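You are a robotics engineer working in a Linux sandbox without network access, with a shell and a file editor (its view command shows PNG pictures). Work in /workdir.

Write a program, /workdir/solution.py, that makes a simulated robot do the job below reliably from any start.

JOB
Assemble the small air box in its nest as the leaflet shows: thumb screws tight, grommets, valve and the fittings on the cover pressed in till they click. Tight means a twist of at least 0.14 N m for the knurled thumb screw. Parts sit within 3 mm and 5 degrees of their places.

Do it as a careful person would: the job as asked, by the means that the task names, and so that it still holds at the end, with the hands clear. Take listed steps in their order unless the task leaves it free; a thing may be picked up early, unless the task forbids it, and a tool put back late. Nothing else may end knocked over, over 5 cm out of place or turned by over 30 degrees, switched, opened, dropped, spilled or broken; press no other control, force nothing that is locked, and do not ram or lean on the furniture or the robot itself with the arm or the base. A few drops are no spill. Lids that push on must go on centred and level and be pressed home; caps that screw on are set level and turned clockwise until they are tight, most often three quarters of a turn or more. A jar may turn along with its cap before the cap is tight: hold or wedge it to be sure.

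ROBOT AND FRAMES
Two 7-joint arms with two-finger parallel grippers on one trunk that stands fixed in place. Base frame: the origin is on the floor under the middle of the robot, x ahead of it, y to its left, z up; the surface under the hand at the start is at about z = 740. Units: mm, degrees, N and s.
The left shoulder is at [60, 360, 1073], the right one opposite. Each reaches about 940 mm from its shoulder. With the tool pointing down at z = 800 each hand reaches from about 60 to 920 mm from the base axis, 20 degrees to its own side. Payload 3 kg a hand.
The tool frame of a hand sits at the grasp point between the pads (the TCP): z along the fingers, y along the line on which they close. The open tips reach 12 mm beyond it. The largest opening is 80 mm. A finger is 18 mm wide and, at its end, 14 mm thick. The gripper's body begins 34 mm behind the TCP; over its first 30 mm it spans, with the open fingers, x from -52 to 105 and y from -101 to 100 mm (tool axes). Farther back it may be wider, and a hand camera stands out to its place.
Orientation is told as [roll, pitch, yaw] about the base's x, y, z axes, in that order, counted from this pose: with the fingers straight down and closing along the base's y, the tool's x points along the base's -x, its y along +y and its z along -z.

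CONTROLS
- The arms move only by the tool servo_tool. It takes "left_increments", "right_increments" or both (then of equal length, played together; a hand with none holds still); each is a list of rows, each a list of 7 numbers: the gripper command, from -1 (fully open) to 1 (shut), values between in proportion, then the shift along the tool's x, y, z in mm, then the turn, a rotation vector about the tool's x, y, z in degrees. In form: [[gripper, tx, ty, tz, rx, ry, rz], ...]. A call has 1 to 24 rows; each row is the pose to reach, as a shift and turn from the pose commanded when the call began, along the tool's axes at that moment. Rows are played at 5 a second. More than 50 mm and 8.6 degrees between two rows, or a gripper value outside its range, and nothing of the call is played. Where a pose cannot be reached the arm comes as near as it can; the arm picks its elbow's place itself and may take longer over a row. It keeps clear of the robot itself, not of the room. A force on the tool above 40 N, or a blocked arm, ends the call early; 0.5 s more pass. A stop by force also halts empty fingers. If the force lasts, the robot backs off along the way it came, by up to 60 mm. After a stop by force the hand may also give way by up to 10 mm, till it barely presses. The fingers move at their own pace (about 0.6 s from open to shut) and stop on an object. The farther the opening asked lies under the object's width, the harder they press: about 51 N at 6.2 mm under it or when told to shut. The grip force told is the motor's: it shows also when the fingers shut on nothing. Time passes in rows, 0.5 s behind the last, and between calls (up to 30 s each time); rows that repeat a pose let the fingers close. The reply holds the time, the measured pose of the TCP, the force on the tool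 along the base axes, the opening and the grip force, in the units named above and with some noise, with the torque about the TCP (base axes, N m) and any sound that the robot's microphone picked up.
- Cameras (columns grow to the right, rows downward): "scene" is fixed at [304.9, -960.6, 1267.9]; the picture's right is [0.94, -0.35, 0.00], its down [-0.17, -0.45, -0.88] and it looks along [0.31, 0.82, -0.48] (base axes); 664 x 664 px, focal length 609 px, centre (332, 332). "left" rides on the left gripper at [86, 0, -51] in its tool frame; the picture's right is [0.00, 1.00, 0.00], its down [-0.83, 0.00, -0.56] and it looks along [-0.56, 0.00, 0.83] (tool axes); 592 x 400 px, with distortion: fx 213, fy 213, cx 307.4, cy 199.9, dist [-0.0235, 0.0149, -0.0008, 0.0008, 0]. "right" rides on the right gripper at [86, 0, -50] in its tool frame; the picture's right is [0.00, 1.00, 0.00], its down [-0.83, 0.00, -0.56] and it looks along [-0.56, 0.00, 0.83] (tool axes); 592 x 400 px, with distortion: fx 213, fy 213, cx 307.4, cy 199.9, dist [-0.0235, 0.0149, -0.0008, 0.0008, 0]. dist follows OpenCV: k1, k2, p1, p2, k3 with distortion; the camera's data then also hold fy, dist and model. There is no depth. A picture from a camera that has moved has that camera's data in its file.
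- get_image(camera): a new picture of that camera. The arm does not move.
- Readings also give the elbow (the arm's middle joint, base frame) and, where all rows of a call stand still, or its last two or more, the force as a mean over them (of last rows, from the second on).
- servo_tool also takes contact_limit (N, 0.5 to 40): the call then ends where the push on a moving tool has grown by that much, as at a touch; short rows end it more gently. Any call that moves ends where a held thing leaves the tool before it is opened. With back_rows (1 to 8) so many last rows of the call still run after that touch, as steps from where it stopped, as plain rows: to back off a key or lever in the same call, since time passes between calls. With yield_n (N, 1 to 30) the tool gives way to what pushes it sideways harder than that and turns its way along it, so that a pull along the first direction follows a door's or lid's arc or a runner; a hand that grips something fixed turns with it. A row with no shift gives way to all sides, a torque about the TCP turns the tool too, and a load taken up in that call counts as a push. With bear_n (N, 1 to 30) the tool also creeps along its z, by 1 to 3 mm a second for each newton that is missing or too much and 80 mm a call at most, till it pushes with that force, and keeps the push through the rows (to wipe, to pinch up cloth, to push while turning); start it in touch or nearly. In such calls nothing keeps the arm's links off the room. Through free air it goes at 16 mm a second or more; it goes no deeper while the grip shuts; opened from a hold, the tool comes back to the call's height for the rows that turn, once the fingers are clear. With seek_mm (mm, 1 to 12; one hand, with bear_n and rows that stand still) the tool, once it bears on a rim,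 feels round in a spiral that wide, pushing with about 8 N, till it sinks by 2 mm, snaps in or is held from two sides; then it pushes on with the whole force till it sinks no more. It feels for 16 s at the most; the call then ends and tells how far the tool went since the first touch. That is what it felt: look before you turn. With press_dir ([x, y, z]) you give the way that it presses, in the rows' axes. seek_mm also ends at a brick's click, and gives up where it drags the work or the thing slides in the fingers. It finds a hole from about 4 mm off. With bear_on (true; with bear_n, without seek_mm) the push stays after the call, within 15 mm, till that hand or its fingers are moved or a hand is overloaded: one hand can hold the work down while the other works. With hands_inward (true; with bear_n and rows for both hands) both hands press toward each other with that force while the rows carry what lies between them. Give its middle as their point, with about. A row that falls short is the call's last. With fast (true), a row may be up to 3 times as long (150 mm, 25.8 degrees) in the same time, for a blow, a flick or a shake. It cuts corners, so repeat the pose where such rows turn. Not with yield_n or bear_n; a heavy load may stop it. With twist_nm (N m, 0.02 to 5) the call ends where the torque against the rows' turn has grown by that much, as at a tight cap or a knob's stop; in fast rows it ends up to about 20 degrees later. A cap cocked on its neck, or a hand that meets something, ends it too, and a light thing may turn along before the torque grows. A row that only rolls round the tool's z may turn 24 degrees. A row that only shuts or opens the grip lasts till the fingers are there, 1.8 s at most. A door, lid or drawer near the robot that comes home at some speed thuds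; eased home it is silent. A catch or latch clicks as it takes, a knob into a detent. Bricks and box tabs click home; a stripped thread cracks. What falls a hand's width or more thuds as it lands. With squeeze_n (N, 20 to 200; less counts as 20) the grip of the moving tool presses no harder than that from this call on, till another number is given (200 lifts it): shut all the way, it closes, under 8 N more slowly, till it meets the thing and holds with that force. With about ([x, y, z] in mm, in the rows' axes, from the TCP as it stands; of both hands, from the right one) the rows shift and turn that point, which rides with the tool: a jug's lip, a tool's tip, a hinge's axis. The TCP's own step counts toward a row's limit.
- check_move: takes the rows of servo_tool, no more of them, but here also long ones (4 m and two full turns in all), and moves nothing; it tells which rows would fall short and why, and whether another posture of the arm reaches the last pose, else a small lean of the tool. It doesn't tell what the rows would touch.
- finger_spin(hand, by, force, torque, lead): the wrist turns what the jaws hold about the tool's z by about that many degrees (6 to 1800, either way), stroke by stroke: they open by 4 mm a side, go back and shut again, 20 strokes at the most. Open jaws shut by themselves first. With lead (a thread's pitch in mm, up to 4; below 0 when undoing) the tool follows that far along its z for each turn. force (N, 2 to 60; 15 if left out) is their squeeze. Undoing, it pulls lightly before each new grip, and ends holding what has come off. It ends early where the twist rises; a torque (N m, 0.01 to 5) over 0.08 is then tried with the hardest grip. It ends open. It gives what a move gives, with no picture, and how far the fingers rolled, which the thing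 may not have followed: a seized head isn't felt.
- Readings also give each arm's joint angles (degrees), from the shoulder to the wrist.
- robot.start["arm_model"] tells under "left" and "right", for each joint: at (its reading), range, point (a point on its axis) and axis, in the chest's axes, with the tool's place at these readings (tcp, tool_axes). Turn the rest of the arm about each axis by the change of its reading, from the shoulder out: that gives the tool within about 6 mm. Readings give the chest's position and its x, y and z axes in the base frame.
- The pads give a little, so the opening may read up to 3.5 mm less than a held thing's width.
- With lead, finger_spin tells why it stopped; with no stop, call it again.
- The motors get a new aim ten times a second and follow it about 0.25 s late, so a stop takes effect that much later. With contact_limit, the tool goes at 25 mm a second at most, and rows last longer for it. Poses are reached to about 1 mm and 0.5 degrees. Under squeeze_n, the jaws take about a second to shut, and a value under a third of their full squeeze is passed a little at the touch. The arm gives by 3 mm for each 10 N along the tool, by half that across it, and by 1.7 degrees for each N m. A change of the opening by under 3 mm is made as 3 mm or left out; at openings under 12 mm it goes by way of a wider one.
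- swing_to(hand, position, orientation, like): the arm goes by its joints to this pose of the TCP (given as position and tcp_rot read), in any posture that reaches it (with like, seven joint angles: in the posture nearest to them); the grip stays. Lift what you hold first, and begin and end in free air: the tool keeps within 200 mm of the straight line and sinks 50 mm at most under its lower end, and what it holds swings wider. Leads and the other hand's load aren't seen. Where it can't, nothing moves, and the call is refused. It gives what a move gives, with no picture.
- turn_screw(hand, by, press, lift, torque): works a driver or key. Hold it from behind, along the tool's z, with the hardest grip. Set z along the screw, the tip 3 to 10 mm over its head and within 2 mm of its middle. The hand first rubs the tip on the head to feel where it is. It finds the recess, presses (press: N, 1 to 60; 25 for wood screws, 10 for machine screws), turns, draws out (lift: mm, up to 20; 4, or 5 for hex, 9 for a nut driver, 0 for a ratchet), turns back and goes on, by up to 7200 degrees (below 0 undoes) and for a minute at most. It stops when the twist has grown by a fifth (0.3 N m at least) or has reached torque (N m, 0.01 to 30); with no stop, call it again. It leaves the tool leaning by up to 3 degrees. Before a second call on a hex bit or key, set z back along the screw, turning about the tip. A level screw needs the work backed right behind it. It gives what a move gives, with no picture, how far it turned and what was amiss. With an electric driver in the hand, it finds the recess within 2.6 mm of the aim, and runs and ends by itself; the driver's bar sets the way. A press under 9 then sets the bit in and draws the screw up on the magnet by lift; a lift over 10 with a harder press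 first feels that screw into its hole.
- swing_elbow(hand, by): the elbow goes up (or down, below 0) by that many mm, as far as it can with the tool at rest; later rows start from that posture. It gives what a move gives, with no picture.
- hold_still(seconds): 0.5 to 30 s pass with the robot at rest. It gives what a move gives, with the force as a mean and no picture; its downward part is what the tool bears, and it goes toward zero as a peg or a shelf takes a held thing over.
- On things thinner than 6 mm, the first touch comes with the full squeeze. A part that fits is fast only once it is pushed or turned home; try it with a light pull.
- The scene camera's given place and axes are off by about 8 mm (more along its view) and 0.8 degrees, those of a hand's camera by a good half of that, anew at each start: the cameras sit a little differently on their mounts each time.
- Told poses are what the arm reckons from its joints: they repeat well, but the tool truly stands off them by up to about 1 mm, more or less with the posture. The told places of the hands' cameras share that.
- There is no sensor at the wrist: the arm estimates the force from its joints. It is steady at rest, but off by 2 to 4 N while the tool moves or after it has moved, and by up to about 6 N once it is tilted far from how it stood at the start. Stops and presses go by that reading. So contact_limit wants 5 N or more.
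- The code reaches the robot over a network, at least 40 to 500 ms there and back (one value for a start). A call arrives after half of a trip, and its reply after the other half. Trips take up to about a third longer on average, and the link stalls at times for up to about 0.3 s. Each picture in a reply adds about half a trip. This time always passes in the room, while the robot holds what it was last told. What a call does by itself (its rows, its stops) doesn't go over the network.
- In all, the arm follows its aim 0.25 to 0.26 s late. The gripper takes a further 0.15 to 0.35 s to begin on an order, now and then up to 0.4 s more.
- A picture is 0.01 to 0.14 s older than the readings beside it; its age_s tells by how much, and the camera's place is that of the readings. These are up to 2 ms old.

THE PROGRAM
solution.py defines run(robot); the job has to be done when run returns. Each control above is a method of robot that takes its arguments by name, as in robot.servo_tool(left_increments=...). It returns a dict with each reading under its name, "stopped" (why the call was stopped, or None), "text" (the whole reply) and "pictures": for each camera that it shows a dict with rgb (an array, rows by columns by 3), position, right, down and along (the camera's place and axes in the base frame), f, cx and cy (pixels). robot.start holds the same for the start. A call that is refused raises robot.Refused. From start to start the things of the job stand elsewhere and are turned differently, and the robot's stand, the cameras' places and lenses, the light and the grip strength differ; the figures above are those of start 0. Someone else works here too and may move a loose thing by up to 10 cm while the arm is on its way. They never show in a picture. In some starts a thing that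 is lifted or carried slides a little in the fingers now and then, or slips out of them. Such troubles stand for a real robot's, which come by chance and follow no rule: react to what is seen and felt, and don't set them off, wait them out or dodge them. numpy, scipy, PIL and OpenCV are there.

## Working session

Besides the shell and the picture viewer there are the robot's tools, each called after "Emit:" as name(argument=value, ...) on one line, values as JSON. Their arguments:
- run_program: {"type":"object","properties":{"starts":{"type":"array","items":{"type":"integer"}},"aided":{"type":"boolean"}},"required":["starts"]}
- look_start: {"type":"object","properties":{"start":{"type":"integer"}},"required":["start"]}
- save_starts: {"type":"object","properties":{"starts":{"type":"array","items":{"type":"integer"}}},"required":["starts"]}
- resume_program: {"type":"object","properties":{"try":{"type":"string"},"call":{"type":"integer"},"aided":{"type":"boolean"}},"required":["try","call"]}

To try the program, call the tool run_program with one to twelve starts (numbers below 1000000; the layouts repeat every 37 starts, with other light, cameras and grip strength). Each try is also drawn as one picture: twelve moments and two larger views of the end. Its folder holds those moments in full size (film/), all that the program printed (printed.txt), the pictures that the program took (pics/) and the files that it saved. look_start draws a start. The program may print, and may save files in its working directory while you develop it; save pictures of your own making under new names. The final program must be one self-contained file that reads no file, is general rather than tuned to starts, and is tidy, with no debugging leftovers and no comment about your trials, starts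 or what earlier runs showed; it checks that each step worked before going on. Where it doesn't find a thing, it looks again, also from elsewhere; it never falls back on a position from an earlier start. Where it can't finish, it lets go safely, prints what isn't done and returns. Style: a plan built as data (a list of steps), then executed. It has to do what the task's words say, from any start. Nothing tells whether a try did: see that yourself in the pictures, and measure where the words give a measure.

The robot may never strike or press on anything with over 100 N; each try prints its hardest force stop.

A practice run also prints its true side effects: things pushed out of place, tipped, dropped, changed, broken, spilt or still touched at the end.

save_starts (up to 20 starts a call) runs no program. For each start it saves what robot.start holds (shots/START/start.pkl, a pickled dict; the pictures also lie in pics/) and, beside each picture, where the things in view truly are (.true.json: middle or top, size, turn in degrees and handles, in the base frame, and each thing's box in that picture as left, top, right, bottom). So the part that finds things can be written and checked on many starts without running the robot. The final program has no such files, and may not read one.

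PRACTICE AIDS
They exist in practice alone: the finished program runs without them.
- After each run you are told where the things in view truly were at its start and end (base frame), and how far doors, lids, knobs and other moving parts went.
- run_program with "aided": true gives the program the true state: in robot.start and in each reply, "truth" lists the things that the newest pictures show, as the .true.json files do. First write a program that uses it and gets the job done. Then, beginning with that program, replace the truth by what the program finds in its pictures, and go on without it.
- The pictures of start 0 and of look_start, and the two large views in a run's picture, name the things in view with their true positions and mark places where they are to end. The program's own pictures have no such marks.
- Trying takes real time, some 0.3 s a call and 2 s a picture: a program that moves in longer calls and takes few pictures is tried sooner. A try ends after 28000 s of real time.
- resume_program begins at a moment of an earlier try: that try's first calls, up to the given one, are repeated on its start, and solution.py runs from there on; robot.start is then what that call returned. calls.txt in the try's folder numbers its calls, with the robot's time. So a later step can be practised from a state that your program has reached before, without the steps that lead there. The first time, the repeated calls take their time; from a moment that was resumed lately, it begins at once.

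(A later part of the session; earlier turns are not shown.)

```bash
cd /workdir && cat src/10_geom.py src/20_shape.py src/25_parts.py
```

```text
import functools
import itertools
from dataclasses import dataclass, field

import cv2
import numpy as np
from scipy import ndimage, sparse
from scipy.spatial import cKDTree
from scipy.spatial.transform import Rotation

cv2.setNumThreads(1)

# ------------------------------------------------------------------ geometry

X, Y, Z = np.eye(3)
DOWN = np.diag([-1.0, 1.0, -1.0])       # the tool's axes at roll = pitch = yaw = 0
TABLE = 740.0


def unit(v):
    return v / np.maximum(np.linalg.norm(v, axis=-1, keepdims=True), 1e-9)


def turn(axis, degrees):
    return Rotation.from_rotvec(np.multiply.outer(np.radians(degrees), axis)).as_matrix()


def rotvec(R):
    return Rotation.from_matrix(R).as_rotvec(degrees=True)


def angle(a, b):
    return np.degrees(np.arccos(np.clip(np.sum(unit(a) * unit(b), -1), -1, 1)))


def swing(a, b):
    """The least rotation that takes direction a to direction b."""
    axis = np.cross(a, b)
    if np.linalg.norm(axis) < 1e-6:
        axis = np.cross(a, X if abs(a[0]) < 0.9 else Y)
    return turn(unit(axis), angle(a, b))


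def frame(p=(0, 0, 0), R=np.eye(3)):
    T = np.zeros(np.broadcast_shapes(np.shape(p)[:-1], np.shape(R)[:-2]) + (4, 4))
    T[..., :3, :3], T[..., :3, 3], T[..., 3, 3] = R, p, 1
    return T


def flat(x, y, z, yaw=0.0):
    return frame((x, y, z), turn(Z, yaw))


def inverse(T):
    R = np.swapaxes(T[..., :3, :3], -1, -2)
    return frame(-(R @ T[..., :3, 3:])[..., 0], R)


def place(T, points):
    return np.asarray(points, float) @ T[:3, :3].T + T[:3, 3]


def shifted(T, by):
    return frame(T[..., :3, 3] + by, T[..., :3, :3])


def twisted(T, R, about):
    """T turned by R about a point."""
    return frame(about + R @ (T[:3, 3] - about), R @ T[:3, :3])


def heading(T):
    return np.degrees(np.arctan2(T[1, 0], T[0, 0]))


def tilt(T):
    return angle(T[..., :3, 2], Z)


def gap(A, B):
    """Distance and angle between two frames."""
    return np.linalg.norm(A[:3, 3] - B[:3, 3]), np.linalg.norm(rotvec(A[:3, :3].T @ B[:3, :3]))


# -------------------------------------------------------------------- shapes

class Piece:
    """A convex body between two polygons. It hides and blocks if solid, and shows edges if drawn."""

    def __init__(self, low, high, at=(0, 0), T=np.eye(4), solid=True, drawn=True, hole=False, colour=None):
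        self.low, self.high = place(T, low + (*at, 0)), place(T, high + (*at, 0))
        self.solid, self.drawn, self.hole, self.colour = solid and not hole, drawn, hole, colour
        self.up = T[:3, 2]
        self.sides = unit(np.cross(np.roll(self.low, -1, 0) - self.low, self.high - self.low))
        self.normals = np.vstack([self.sides, self.up, -self.up])
        self.offsets = np.sum(self.normals * np.vstack([self.low, self.high[0], self.low[0]]), 1)

    def depth(self, points):
        return np.min(self.offsets - points @ self.normals.T, axis=1)

    def wire(self):
        """The corners, and points along the long edges."""
        edges = self.edges(30)
        return np.vstack([self.low, self.high, edges[edges[:, -1] > 20, :3]])

    def edges(self, step):
        """Rows of point, tangent, the two faces' normals and the length that each stands for."""
        up = np.broadcast_to(self.up, self.low.shape)
        sets = [(self.high, np.roll(self.high, -1, 0), up, up if self.hole else self.sides)]
        if not self.hole:
            sets += [(self.low, np.roll(self.low, -1, 0), -up, self.sides),
                     (self.low, self.high, np.roll(self.sides, 1, 0), self.sides)]
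        a, b, n1, n2 = map(np.vstack, zip(*sets))
        length = np.linalg.norm(b - a, axis=1)
        count = np.maximum(1, (length / step + 0.43).astype(int))
        i = np.repeat(np.arange(len(a)), count)
        t = np.concatenate([(np.arange(n) + 0.5) / n for n in count])[:, None]
        return np.c_[a[i] + (b - a)[i] * t, unit(b - a)[i], n1[i], n2[i], (length / count)[i]]

    def surface(self, step):
        """Rows of point and normal, spread over the faces."""
        def spread(a, b, count):
            return a + (b - a) * np.linspace(0, 1, count)[:, None, None]

        def count(a, b):
            return int(np.linalg.norm(a - b, axis=-1).max() / step) + 2

        rows = []
        for i, normal in enumerate(self.sides):
            a, b = np.array([self.low[i], self.high[i]]), np.array([self.low[i - len(self.low) + 1],
                                                                     self.high[i - len(self.low) + 1]])
            rims = spread(a, b, count(a, b))[:-1]
            rows.append((spread(rims[:, 0], rims[:, 1], count(*a)), normal))
        rims = np.vstack([wall[[0, -1]].transpose(1, 0, 2) for wall, _ in rows])
        for rim, normal in ((rims[:, 0], -self.up), (rims[:, 1], self.up)):
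            rows.append((spread(rim, rim.mean(0), count(rim, rim.mean(0))), normal))
        rows = np.vstack([np.c_[p.reshape(-1, 3), np.tile(n, (p.size // 3, 1))] for p, n in rows])
        cells = np.c_[np.round(rows[:, :3] / (0.8 * step)), np.round(rows[:, 3:] @ self.up)]
        return rows[np.sort(np.unique(cells, axis=0, return_index=True)[1])]


def rod(z0, z1, d0, d1=None, sides=24, **options):
    """A cylinder or cone, by its heights and diameters."""
    a = (np.arange(sides) + 0.5) * 2 * np.pi / sides
    ring = np.c_[np.cos(a), np.sin(a), 0 * a] / (1 + np.cos(np.pi / sides))
    return Piece(ring * d0 + z0 * Z, ring * (d1 or d0) + z1 * Z, **options)


def slab(z0, z1, lx, ly, corner=0.0, taper=0.0, **options):
    """A block, by its heights and sides; its corners may be round and its top smaller."""
    def outline(less, z):
        points = []
        for k, sign in enumerate(((1, 1), (-1, 1), (-1, -1), (1, -1))):
            for a in np.radians(90 * k + np.linspace(0, 90, 5 if corner else 1)):
                middle = np.multiply(sign, (lx / 2 - corner - less, ly / 2 - corner - less))
                points.append((middle[0] + corner * np.cos(a), middle[1] + corner * np.sin(a), z))
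        return np.array(points)
    return Piece(outline(0, z0), outline(taper, z1), **options)


def bore(z, d, deep=30, **options):
    return rod(z - deep, z, d, hole=True, **options)


def window(z, lx, ly, corner=0.0, deep=1, **options):
    return slab(z - deep, z, lx, ly, corner, hole=True, **options)


def lathe(*steps):
    """Rods stacked along z; each step is (height of its top, diameter[, top diameter])."""
    return [rod(z0, *step) for z0, step in zip([0] + [s[0] for s in steps], steps)]


ALONG_X = frame(R=turn(Y, 90))          # lays a piece's z along x; its "at" is then (-z, y)


class Shape:
    """A rigid thing: samples of its edges and its surface, and the planes that bound it."""

    def __init__(self, pieces, step=2.0):
        self.solids, self.holes = [p for p in pieces if p.solid], [p for p in pieces if p.hole]
        self.normals = np.vstack([p.normals for p in self.solids])
        self.offsets = np.concatenate([p.offsets for p in self.solids])
        self.firsts = np.cumsum([0] + [len(p.offsets) for p in self.solids[:-1]])
        drawn = [(p, p.edges(step)) for p in pieces if p.drawn]
        rows = np.vstack([e for _, e in drawn])
        holes = np.concatenate([[p.hole] * len(e) for p, e in drawn])
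        keep = self.depth(rows[:, :3] + 0.2 * unit(rows[:, 6:9] + rows[:, 9:12])) < 0
        for a, b in ((6, 9), (9, 6)):       # where pieces join flush there is no edge
            keep &= holes | (self.depth(rows[:, :3] + 0.4 * rows[:, a:a + 3] - 0.1 * rows[:, b:b + 3]) < 0) \
                | (np.sum(rows[:, 6:9] * rows[:, 9:12], 1) > 0.8)
        self.points, self.tangents, self.face1, self.face2, self.lengths = np.split(rows[keep], [3, 6, 9, 12], 1)
        self.lengths = self.lengths[:, 0]
        self.sharp = holes[keep] | (np.sum(self.face1 * self.face2, 1) < 0.8)
        faces = [(p, p.surface(max(step, 2.5))) for p in self.solids]
        rows = np.vstack([s for _, s in faces])
        outer = self.depth(rows[:, :3] + 0.3 * rows[:, 3:]) < 0
        self.skin, self.skin_normals = rows[outer, :3], rows[outer, 3:]
        self.skin_colours = np.array([p.colour or "" for p, s in faces for _ in s])[outer]
        self.middle = (self.skin.min(0) + self.skin.max(0)) / 2
        self.radius = np.linalg.norm(self.skin - self.middle, axis=1).max()

    def depth(self, points):
        """How far points lie inside the shape (below 0: outside)."""
        return np.max([p.depth(points) for p in self.solids], axis=0)

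    def blocks(self, points, deeper):
        """Which points lie that deep in the shape, and not in one of its holes."""
        inside = self.depth(points) > deeper
        for hole in self.holes:
            inside[inside] = hole.depth(points[inside]) < -deeper
        return inside

    def hides(self, points, eye, slack=0.3):
        """Which points the shape hides from the eye (both in the shape's frame)."""
        if not len(points):
            return np.zeros(0, bool)
        normals, room = self.normals.astype("f4"), (self.offsets - slack - self.normals @ eye).astype("f4")
        closing = (points - eye).astype("f4") @ normals.T
        t = room / np.where(np.abs(closing) < 1e-6, np.float32(1e-6), closing)
        enter = np.maximum.reduceat(np.where(closing <= -1e-6, t, np.float32(0)), self.firsts, axis=1)
        leave = np.minimum.reduceat(np.where(closing > -1e-6, t, np.float32(1)), self.firsts, axis=1)
        return np.any(enter < leave, axis=1)

    def outline(self, eye):
        """The edge samples that the eye sees, and which of them are on the silhouette."""
        sight = eye - self.points
        front1, front2 = np.sum(self.face1 * sight, 1) > 0, np.sum(self.face2 * sight, 1) > 0
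        i = np.flatnonzero((front1 != front2) | (self.sharp & front1))
        i = i[~self.hides(self.points[i], eye)]
        return i, (front1 != front2)[i]


# --------------------------------------------------------------------- parts
# A part's z points up once it is fitted, and its origin is the middle of its underside.

SIGNS = (1, -1)
LUGS = [(70 * a, 77.1 * b) for a in SIGNS for b in SIGNS]
EARS = [(-118, -34), (118, -34), (118, 34)]
VALVE_BOSS, BUNG_BOSS, ELBOW_BOSS, SENSOR_BOSS, TUBE = (-55.9, -22.1), (-47.3, 27.6), (-57.6, -23.3), (-12.1, -18.1), (46, 0)


def walls(z0, z1, lx, ly, thick):
    """Four unseen walls inside a rectangle."""
    return [slab(z0, z1, lx - 6, thick, at=(0, s * (ly - thick) / 2), drawn=False) for s in SIGNS] \
        + [slab(z0, z1, thick, ly - 6, at=(s * (lx - thick) / 2, 0), drawn=False) for s in SIGNS]


def housing():
    pieces = [slab(0, 7.7, 282, 150.2, 7, colour="steel"), slab(7.7, 9.5, 178, 118, drawn=False),
              slab(59, 62, 195.7, 135.7, 11.8, solid=False), window(62, 174.5, 114.5, 7),
              rod(9.5, 19.3, 19.3, at=VALVE_BOSS), bore(19.3, 10.9, at=VALVE_BOSS),
              rod(-121, -88, 34, T=ALONG_X, at=(-33, 24)), *walls(9.5, 59, 180, 120, 3), *walls(59, 62, 195.7, 135.7, 10.6)]
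    for at in LUGS:
        pieces += [rod(45, 62.2, 17.5, at=at, sides=16), bore(62.2, 4.4, at=at, sides=16)]
    for x, y in EARS:
        pieces += [rod(21, 24.8, 29.8, at=(x, y)), bore(24.8, 15.5, at=(x, y)),
                   slab(21, 24.8, 28, 25, at=(np.sign(x) * 104, y), drawn=False),
                   slab(24.8, 36, 13, 25, at=(np.sign(x) * 96.5, y), drawn=False)]
    for x, s in itertools.product((-74, -21.2, -14.8, 30, 74), SIGNS):
        pieces.append(slab(9.5, 33.3, 2.7, 7, at=(x, s * 53.8)))
    return pieces


def cover():
    pieces = [slab(0, 7, 195.6, 135.6, 11.7), slab(7, 22.7, 180, 120, 11, taper=5), rod(22.7, 57.6, 44, at=TUBE),
              bore(57.6, 41.2, at=TUBE), slab(22.7, 31.7, 18.3, 24.1, 2, at=SENSOR_BOSS),
              window(31.7, 9.4, 13.5, deep=14, at=SENSOR_BOSS)]
    for at in LUGS:
        pieces += [rod(0, 10, 17.2, at=at, sides=16), bore(10, 6.1, at=at, sides=16)]
    for at in (BUNG_BOSS, ELBOW_BOSS):
        pieces += [rod(22.7, 31.5, 19, 16, at=at, sides=16), bore(31.5, 11.6, at=at, sides=16)]
    return pieces


def grid():
    pieces = [slab(0, 8.6, 171.1, 111.1, 6.7, solid=False), window(8.6, 164.1, 104.1, 3), slab(0, 9, 164, 10.7),
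              *walls(0, 8.6, 171.1, 111.1, 3.5)]
    for s in SIGNS:
        pieces += [slab(0, 8, 2.5, 104, at=(s * 27.9, 0)), slab(0, 6, 1.8, 104, at=(s * 57.6, 0))]
        pieces += [slab(0, 6, 54, 1.8, at=(s * 55, t * 27.8)) for t in SIGNS]
    return pieces


def trays():
    """The two trays that are screwed down behind the nest, in the housing's frame."""
    pieces = [slab(0, 19.3, 289.7, 95.9, 6, at=(0, 165.3)), slab(0, 12.3, 249.8, 95.7, 6, at=(290, 165.2)),
              window(12.3, 114.3, 3.6, deep=12, at=(231.8, 137.1)), window(12.3, 9.6, 13.6, deep=12, at=(198.2, 183.1)),
              bore(12.3, 13, at=(254, 185), sides=16)]
    for y, row in ((142.3, (15, 15, 15, 8.7, 8.7, 8.7)), (188.3, (11, 6.1, 6.1, 6.1, 6.1, 12.9))):
        pieces += [bore(19.3, d, at=(48 * k - 120, y), sides=16) for k, d in enumerate(row)]
    return pieces


def scenery():
    """The leaflet on its stand, the two cartons and the back wall, in the housing's frame."""
    def strip(y0, y1, z):
        return np.array([(211, y1, z), (-211, y1, z), (-211, y0, z), (211, y0, z)])

    return [Piece(strip(234, 437, 0), strip(385, 390, 263)), slab(0, 500, 1500, 20, at=(0, 447)),
            slab(0, 119, 142, 180, T=flat(610.3, 321.5, 0, 93.7), colour="card"),
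            slab(0, 85, 130, 200, T=flat(-601.2, 330.8, 0, 83), colour="card")]


SHAPES = {
    "housing": Shape(housing(), 3),
    "trays": Shape(trays(), 4),
    "scenery": Shape(scenery(), 25),
    "cover": Shape(cover(), 3),
    "grid": Shape(grid(), 3),
    "filter": Shape([slab(0, 19.9, 167.2, 106.2, 4, colour="paper"), slab(19.9, 22.7, 185.8, 125.7, 7.8, solid=False),
                     window(22.7, 161.8, 103.8, 3), *walls(19.9, 22.7, 185.8, 125.7, 11.5),
                     slab(19.9, 22.7, 162, 8, drawn=False), slab(22.7, 36, 50.9, 10.5)], 3),
    "baffle": Shape([slab(0, 21.4, 2.5, 111.5), slab(13.6, 22, 11.5, 39.2)]),
    "grommet": Shape(lathe((10.1, 13), (18, 21.6)) + [bore(18, 9.1)]),
    "bush": Shape(lathe((17.1, 7.2), (25, 13.4)) + [bore(25, 5.4)]),
    "valve": Shape(lathe((8, 9.2), (18, 15.5)) + [bore(18, 8.5)]),
    "screw": Shape(lathe((16.2, 4.9), (32.6, 11), (43, 21.3))),
    "bung": Shape(lathe((8, 10.5), (10, 19), (21, 15.7))),
    "straightener": Shape(lathe((13.5, 39.2), (26, 11.9))),
    "cap": Shape(lathe((1.5, 55.1), (12, 51.1), (26.2, 41.3))),
    "elbow": Shape(lathe((8, 10.8), (10, 18.7), (27.5, 15.7), (30.5, 15.7, 10.7))
                   + [rod(0, 25.8, 10.6, T=ALONG_X, at=(-21.9, 0))]),
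    "sensor": Shape([slab(0, 11.1, 12.6, 8.6), slab(11.1, 24.1, 26, 18.1), slab(14.5, 23.1, 14.1, 14.1, at=(20, 0), colour="blue")]),
}
```

```bash
cd /workdir && cat src/30_view.py src/35_relief.py src/40_arm.py
```

```text
# ------------------------------------------------------------------ pictures

def hand_boxes(opening):
    """The hand as boxes (low corner, high corner) in the tool frame."""
    boxes = [((-32, -101, -100), (32, 101, -34)), ((66, -16, -74), (105, 16, -40))]
    for side in (1, -1):
        for x, inner, outer, z0, z1 in ((9, 0, 14, -6, 12), (10, 4, 20, -16, -6), (10.5, 8, 27, -34, -16)):
            y0, y1 = sorted((side * (opening / 2 + inner), side * (opening / 2 + outer)))
            boxes.append(((-x, y0, z0), (x, y1, z1)))
    return np.array(boxes, float)


def sample(image, uv, how=cv2.INTER_LINEAR):
    """The image's values at pixel positions (0 outside it)."""
    at = np.asarray(uv, "f4").reshape(-1, 2)
    padded = np.pad(at, ((0, -len(at) % 256 or 256), (0, 0))).reshape(-1, 256, 2)
    values = cv2.remap(image, padded, None, how).reshape(-1, *image.shape[2:])
    return values[:len(at)].reshape(uv.shape[:-1] + image.shape[2:])


class View:
    """A picture with its camera. The mount holds the correction to the camera's told place."""

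    def __init__(self, picture, mount, tool=None, opening=80.0):
        self.rgb, self.mount, self.tool, self.opening = picture["rgb"], mount, tool, opening
        u, _, vt = np.linalg.svd(np.array([picture[k] for k in ("right", "down", "along")], float).T)
        self.told = frame(picture["position"], u @ vt)
        self.f = np.array([picture["f"], picture.get("fy", picture["f"])], float)
        self.centre = np.array([picture["cx"], picture["cy"]], float)
        self.dist = np.array(picture.get("dist", [0] * 5), float)
        self._edges = self._free = self._colours = None

    @property
    def pose(self):
        return self.told @ self.mount

    @property
    def eye(self):
        return self.pose[:3, 3]

    def project(self, points):
        pose = self.pose
        q = (points - pose[:3, 3]) @ pose[:3, :3]
        z = np.maximum(q[..., 2], 1e-3)
        x, y = np.clip(q[..., 0] / z, -2.5, 2.5), np.clip(q[..., 1] / z, -2.5, 2.5)
        k1, k2, p1, p2, k3 = self.dist
        r2 = x * x + y * y
        radial = 1 + r2 * (k1 + r2 * (k2 + r2 * k3))
        return np.stack([x * radial + 2 * p1 * x * y + p2 * (r2 + 2 * x * x),
                         y * radial + p1 * (r2 + 2 * y * y) + 2 * p2 * x * y], -1) * self.f + self.centre

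    def rays(self, uv):
        xy = cv2.undistortPoints(((np.reshape(uv, (-1, 1, 2)) - self.centre) / self.f), np.eye(3), self.dist)
        return unit(np.c_[xy[:, 0], np.ones(len(xy))]) @ self.pose[:3, :3].T

    @property
    def free(self):
        """Where the picture is not covered by the camera's own hand."""
        if self._free is None:
            self._free = np.zeros(self.rgb.shape[:2], "u1")
            self._free[3:-3, 3:-3] = 1
            if self.tool is not None:
                covered = np.zeros_like(self._free)
                covered[352:] = 1
                for box in hand_boxes(self.opening)[2:]:
                    corners = place(self.tool, list(itertools.product(*box.T)))
                    cv2.fillConvexPoly(covered, cv2.convexHull(np.round(self.project(corners)).astype("i4")), 1)
                self._free[cv2.dilate(covered, np.ones((7, 7), "u1")) > 0] = 0
        return self._free

    def shows(self, points):
        return sample(self.free, self.project(points), cv2.INTER_NEAREST) > 0

    def edges(self, uv=None):
        """The relative contrast at pixels, as a vector at twice the gradient's angle."""
        if self._edges is None:
            image = cv2.GaussianBlur(self.rgb.astype("f4"), (0, 0), 0.6)
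            gx, gy = (cv2.Scharr(image, -1, *d, scale=1 / 32) for d in ((1, 0), (0, 1)))
            doubled = np.dstack([(gx * gx - gy * gy).mean(2), (2 * gx * gy).mean(2)])
            level = cv2.blur(image.mean(2), (5, 5)) + 60
            doubled /= (np.sqrt(np.hypot(doubled[..., 0], doubled[..., 1]) + 1e-6) * level)[..., None]
            self._edges = (doubled * 1e4).astype("i2")
        return (self._edges if uv is None else sample(self._edges, uv)) * np.float32(1e-4)

    def colours(self, uv=None):
        """The colours at pixels, relative to the bare table in the same light."""
        if self._colours is None:
            image = cv2.GaussianBlur(self.rgb.astype("f4"), (0, 0), 0.7)
            grey = image[:260:4, ::4].reshape(-1, 3)
            grey = grey[grey.min(1) >= min(0.72, np.percentile(grey.min(1) / (grey.max(1) + 1), 90)) * grey.max(1)]
            image /= np.median(grey[grey.sum(1) >= np.percentile(grey.sum(1), 60)], 0) + 1
            light = cv2.morphologyEx(cv2.blur(image.max(2), (5, 5)), cv2.MORPH_CLOSE, np.ones((51, 51), "u1"))
            self._colours = (160 * image / cv2.blur(light, (15, 15)).clip(0.65, 1.2)[..., None]).clip(0, 255).astype("u1")
        return (self._colours if uv is None else sample(self._colours, uv)) / np.float32(160)


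FAINT = 0.02        # the relative contrast at which an edge counts half


@dataclass(eq=False)
class Thing:
    kind: str
    shape: Shape
    pose: np.ndarray
    score: float = 0.0

    @property
    def middle(self):
        return place(self.pose, self.shape.middle)

    @property
    def skin(self):
        return place(self.pose, self.shape.skin)

    def at(self, pose):
        return Thing(self.kind, self.shape, pose, self.score)

    def hides(self, points, eye):
        back = inverse(self.pose)
        sight, middle = unit(points - eye), self.middle - eye
        near = np.flatnonzero((np.linalg.norm(np.cross(sight, middle), axis=1) < self.shape.radius)
                              & (np.linalg.norm(points - eye, axis=1) > np.linalg.norm(middle) - self.shape.radius))
        hidden = np.zeros(len(points), bool)
        hidden[near] = self.shape.hides(place(back, points[near]), place(back, eye))
        return hidden


def seen_edges(thing, view, others=()):
    """The thing's edge samples that a view should show, and the weight of each."""
    i, silhouette = thing.shape.outline(place(inverse(thing.pose), view.eye))
    points = place(thing.pose, thing.shape.points[i])
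    keep = view.shows(points)
    for other in others:
        keep[keep] = ~other.hides(points[keep], view.eye)
    return i[keep], (thing.shape.lengths[i] * np.where(silhouette, 1.0, 0.6))[keep]


def edge_pixels(thing, view, i):
    """Edge samples as points, pixels, normals in the picture and pixels per mm along those normals."""
    points = place(thing.pose, thing.shape.points[i])
    uv = view.project(points)
    slopes = np.stack([view.project(points + 0.1 * axis) - uv for axis in (X, Y, Z)], -1) * 10
    along = unit(np.einsum("nij,nj->ni", slopes, thing.shape.tangents[i] @ thing.pose[:3, :3].T))
    normals = np.c_[-along[:, 1], along[:, 0]]
    return points, uv, normals, np.einsum("ni,nij->nj", normals, slopes)


def doubled(normals):
    return np.stack([normals[..., 0] ** 2 - normals[..., 1] ** 2, 2 * normals[..., 0] * normals[..., 1]], -1)


def match_edges(thing, view, i, reach):
    """Looks for each edge sample across its line: its point, pixels per mm, offset in pixels and strength."""
    points, uv, normals, slopes = edge_pixels(thing, view, i)
    steps = np.arange(-np.ceil(reach) - 1, np.ceil(reach) + 2)
    contrast = np.sum(view.edges(uv[:, None] + normals[:, None] * steps[:, None])
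                      * doubled(normals)[:, None], -1).clip(0)
    before, here, after = contrast[:, :-2], contrast[:, 1:-1], contrast[:, 2:]
    strength = np.where((here >= before) & (here > after), here ** 2 / (here ** 2 + FAINT ** 2), 0)
    offsets = steps[1:-1] + 0.5 * (after - before) / np.maximum(2 * here - before - after, 1e-6)
    best = np.argmax(strength * (0.3 + here) / (1 + (offsets / (0.6 * reach)) ** 2), axis=1)
    rows = np.arange(len(i))
    return points, slopes, offsets[rows, best].clip(-reach - 1, reach + 1), strength[rows, best]


def robust_solve(J, offsets, weights, scale, prior, wish=0.0):
    """Least squares with outliers weighed down; prior is each unknown's stiffness toward its wish."""
    x = np.zeros(J.shape[1])
    for _ in range(3):
        w = weights / (1 + ((offsets - J @ x) / scale) ** 2) ** 2
        x = np.linalg.solve(J.T @ (J * w[:, None]) + np.diag(prior), J.T @ (w * offsets) + prior * wish)
    return x


def motion_rows(points, slopes, about):
    """Pixels per mm of shift and per degree of turn about a point."""
    return np.c_[slopes, np.radians(np.cross(points - about, slopes))]


def nudged(T, x, about):
    return shifted(twisted(T, turn(unit(x[3:]), np.linalg.norm(x[3:])), about), x[:3])


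ANY_WAY = np.array([1, 1, 1, 0.1, 0.1, 0.1]) * 0.3      # stiffness against shifts and turns in a fit
LEVEL = np.array([0.3, 0.3, 0.3, 1e9, 1e9, 0.03])
RESTING = np.array([0.3, 0.3, 1e9, 1e9, 1e9, 0.03])


def fit(thing, views, others=(), reaches=(6, 4, 3, 2, 1.5), stiff=ANY_WAY):
    """The thing moved onto the edges in the views. Its score is the share of its edges that are there."""
    thing = thing.at(thing.pose)
    others = [o for o in others if o is not thing]
    seen = looked_from = None
    for reach in reaches:
        if seen is None or gap(looked_from, thing.pose)[0] > 3 or gap(looked_from, thing.pose)[1] > 4:
            seen, looked_from = [(v, *seen_edges(thing, v, others)) for v in views], thing.pose
            seen = [s for s in seen if len(s[1]) > 5]
        if not seen:
            thing.score = 0.0
            return thing
        points, slopes, offsets, strength = map(np.concatenate,
                                                zip(*(match_edges(thing, v, i, reach) for v, i, _ in seen)))
        weights = np.concatenate([w for _, _, w in seen])
        J = motion_rows(points, slopes, thing.middle)
        x = robust_solve(J, offsets, weights * strength, max(0.7 * reach, 1.0), stiff)
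        thing.pose = nudged(thing.pose, x, thing.middle)
    thing.score = np.sum(weights * strength * np.exp(-0.5 * ((offsets - J @ x) / 0.8) ** 2)) / (weights.sum() + 15)
    return thing


def calibrate(things, views, reaches=(18, 15, 12, 10, 8, 6, 5, 4, 3, 2, 2, 1.5)):
    """Fits things that rest on the table as one, together with the mounts of the views' cameras."""
    mounts = list({id(v.mount): v.mount for v in views}.values())
    prior, about = np.concatenate([RESTING] + [[0.5] * 3 + [20.0] * 3] * len(mounts)), things[0].middle
    seen = [(t, v, *seen_edges(t, v, [o for o in things if o is not t])) for t in things for v in views]
    for reach in reaches:
        rows = []
        for thing, view, i, weights in (s for s in seen if len(s[2]) > 20):
            points, slopes, offsets, strength = match_edges(thing, view, i, reach)
            J = np.zeros((len(i), 1 + len(mounts), 6))
            J[:, 0] = motion_rows(points, slopes, about)
            J[:, 1 + [id(m) for m in mounts].index(id(view.mount))] = \
                -motion_rows(place(inverse(view.pose), points), slopes @ view.pose[:3, :3], 0)
            rows.append((J.reshape(len(i), -1), offsets, weights * strength))
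        x = robust_solve(*map(np.concatenate, zip(*rows)), max(0.7 * reach, 1.0), prior).reshape(-1, 6)
        for thing in things:
            thing.pose = nudged(thing.pose, x[0], about)
        for mount, step in zip(mounts, x[1:]):
            mount[:] = mount @ nudged(np.eye(4), step, np.zeros(3))
    for view in views:
        view._free = None


class Relief:
    """The height of the highest thing over each square millimetre of the bench."""

    CORNER, SIZE = np.array([100, -900]), np.array([1100, 1900])

    def __init__(self, things=(), base=None):
        self.heights = np.full(self.SIZE, TABLE, "f4") if base is None else base.heights.copy()
        self._grown = {0: self.heights}
        for thing in things:
            for piece in thing.shape.solids:
                self.add(piece, thing.pose)

    def add(self, piece, pose):
        corners = place(pose, np.vstack([piece.low, piece.high]))[:, :2] - self.CORNER
        (i0, j0), (i1, j1) = np.clip([corners.min(0), corners.max(0) + 2], 0, self.SIZE).astype(int)
        normals = piece.normals @ pose[:3, :3].T
        x, y = np.ogrid[i0:i1, j0:j1]
        top, bottom = np.full((i1 - i0, j1 - j0), np.inf), -np.inf
        for (a, b, c), offset in zip(normals, piece.offsets + normals @ pose[:3, 3]):
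            z = (offset - a * (x + self.CORNER[0]) - b * (y + self.CORNER[1])) / (c if abs(c) > 1e-6 else 1e-6)
            top, bottom = (np.minimum(top, z), bottom) if c >= -1e-6 else (top, np.maximum(bottom, z))
        self.heights[i0:i1, j0:j1] = np.maximum(self.heights[i0:i1, j0:j1], np.where(top >= bottom, top, TABLE))

    def at(self, points, within=0):
        """The greatest height within so many mm of the points."""
        if within not in self._grown:
            kind = cv2.MORPH_ELLIPSE if within < 5 else cv2.MORPH_RECT
            self._grown[within] = cv2.dilate(self.heights, cv2.getStructuringElement(kind, (2 * within + 1,) * 2))
        i, j = ((points[..., k] - (self.CORNER[k] - 0.5)).astype("i4").clip(0, self.SIZE[k] - 1) for k in (0, 1))
        return self._grown[within].take(i * self.SIZE[1] + j)

# ---------------------------------------------------------------------- arms

class Chain:
    """An arm's kinematics, for many postures at once."""

    def __init__(self, start, side):
        model = start["arm_model"][side]
        chest = frame(start["chest position"], np.array(start["chest axes"]).T)
        self.at, self.limits = np.array(model["at"]), np.array(model["range"])
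        self.points, self.axes = place(chest, model["point"]), unit(np.array(model["axis"]) @ chest[:3, :3].T)
        self.tool = chest @ frame(model["tcp"], Rotation.from_matrix(np.array(model["tool_axes"]).T).as_matrix())

    def forward(self, q):
        """The tool's poses, and the joints' points and axes."""
        R, p = np.tile(np.eye(3), (len(q), 1, 1)), np.zeros((len(q), 3))
        points, axes = [], []
        for point, axis, by in zip(self.points, self.axes, (q - self.at).T):
            points.append(R @ point + p)
            axes.append(R @ axis)
            R = R @ turn(axis, by)
            p = points[-1] - R @ point
        return frame(p, R) @ self.tool, np.stack(points, 1), np.stack(axes, 1)

    def solve(self, poses):
        """Postures with the elbow up, and how many degrees each is from a limit (below 0: out of reach)."""
        out = poses[:, :3, 3] - 207 * poses[:, :3, 2] - self.points[0]
        q = np.tile([0.0, 30, 0, 110, 0, 40, -45], (len(poses), 1))
        q[:, 0] = np.degrees(np.arctan2(out[:, 1], out[:, 0])) * self.axes[0, 2]
        start, _, axes = self.forward(q)
        across = np.swapaxes(start[:, :3, :3], 1, 2) @ poses[:, :3, :3]
        roll = np.degrees(np.arctan2(across[:, 1, 0] - across[:, 0, 1], across[:, 0, 0] + across[:, 1, 1]))
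        q[:, 6] += roll * np.sign(np.sum(axes[:, 6] * start[:, :3, 2], 1))
        for _ in range(16):
            reached, points, axes = self.forward(q)
            miss = np.c_[(poses[:, :3, 3] - reached[:, :3, 3]) / 5,
                         rotvec(poses[:, :3, :3] @ np.swapaxes(reached[:, :3, :3], 1, 2))]
            J = np.concatenate([np.radians(np.cross(axes, reached[:, None, :3, 3] - points)) / 5, axes], 2)
            ease = -0.3 * q * [0, 0, 1, 0, 0.2, 0, 0]
            wanted = miss - np.einsum("nji,nj->ni", J, ease)
            step = ease + (J @ np.linalg.solve(np.swapaxes(J, 1, 2) @ J + 0.004 * np.eye(6), wanted[..., None]))[..., 0]
            q += step * np.minimum(1, 25 / np.maximum(np.abs(step).max(1, keepdims=True), 1e-6))
            q[:, 3] = np.maximum(q[:, 3], 28)
        q[:, 6] = (q[:, 6] + 225) % 360 - 225
        room = np.minimum(q - self.limits[:, 0], self.limits[:, 1] - q)
        room[:, 3] = np.minimum(room[:, 3], q[:, 3] - 28)
        return q, np.where(np.abs(miss).max(1) < 0.5, room.min(1), -1)

    def attitude(self, pose, wrist):
        """The tool's lean as a rotation vector, and its yaw on the winding that a wrist angle gives."""
        lean = swing(-Z, pose[:3, 2])
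        yaw, out = heading(lean.T @ pose[:3, :3] @ DOWN), pose[:3, 3] - self.points[0]
        near = np.degrees(np.arctan2(out[1], out[0])) + wrist * np.sign(self.axes[6, 2])
        return np.r_[rotvec(lean), near + (yaw - near + 180) % 360 - 180]

    def sweep(self, A, wrist, B):
        """Poses from A (left out) to B that keep the wrist within its range."""
        a, b = self.attitude(A, wrist), self.attitude(B, self.solve(B[None])[0][0, 6])
        count = max(gap(A, B)[0] / 45, np.hypot(np.linalg.norm((b - a)[:3]), b[3] - a[3]) / 7.5, 1)
        t = np.linspace(0, 1, int(np.ceil(count)) + 1)[1:, None]
        way = a + (b - a) * t
        return list(frame(A[:3, 3] + (B[:3, 3] - A[:3, 3]) * t,
                          Rotation.from_rotvec(way[:, :3], degrees=True).as_matrix() @ turn(Z, way[:, 3]) @ DOWN))


def between(A, B, mm=45.0, degrees=8.0):
    """Poses from A (left out) to B along the straight way."""
    distance, turned = gap(A, B)
    t = np.linspace(0, 1, int(np.ceil(max(distance / mm, turned / degrees, 1))) + 1)[1:, None]
    way = Rotation.from_rotvec(rotvec(A[:3, :3].T @ B[:3, :3]) * t, degrees=True).as_matrix()
    return list(frame(A[:3, 3] + (B[:3, 3] - A[:3, 3]) * t, A[:3, :3] @ way))


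class Arm:
    def __init__(self, robot, side):
        self.robot, self.side, self.chain = robot, side, Chain(robot.start, side)
        self.mount = np.eye(4)
        self.read(robot.start)
        self.asked = self.opening

    def read(self, reply):
        rpy = Rotation.from_euler("xyz", reply[self.side + "_tcp_rot"], degrees=True)
        self.pose = frame(reply[self.side + "_position"], rpy.as_matrix() @ DOWN)
        self.joints, self.force = (np.array(reply[self.side + k], float) for k in ("_joint angles", "_force"))
        self.opening, self.reply = reply[self.side + "_gripper_width"], reply
        return reply

    def rows(self, poses):
        steps = inverse(self.pose) @ np.array(poses)
        rows = np.c_[np.full(len(steps), 1 - self.asked / 40), steps[:, :3, 3], rotvec(steps[:, :3, :3])]
        return {self.side + "_increments": rows.tolist()}

    def play(self, poses, opening=None, **options):
        """Runs through the poses. False if the arm was stopped or fell short."""
        self.asked = self.asked if opening is None else float(np.clip(opening, 0, 80))
        for first in range(0, len(poses), 24):
            reply = self.read(self.robot.servo_tool(**self.rows(poses[first:first + 24]), **options))
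            if reply["stopped"] or any("out of reach" in key for key in reply):
                return False
        return True

    def move(self, pose, opening=None, speed=225.0, **options):
        return self.play(between(self.pose, pose, speed / 5) + [pose], opening, **options)

    def settle(self, pose, within=0.25):
        """Takes out what a move has left over."""
        for _ in range(2):
            if gap(self.pose, pose)[0] > within:
                self.move(pose)

    def jaws(self, opening, **options):
        self.play([self.pose], opening, **options)

    def look(self):
        picture = self.robot.get_image(camera=self.side)["pictures"][self.side]
        return View(picture, self.mount, self.pose, self.opening)
```

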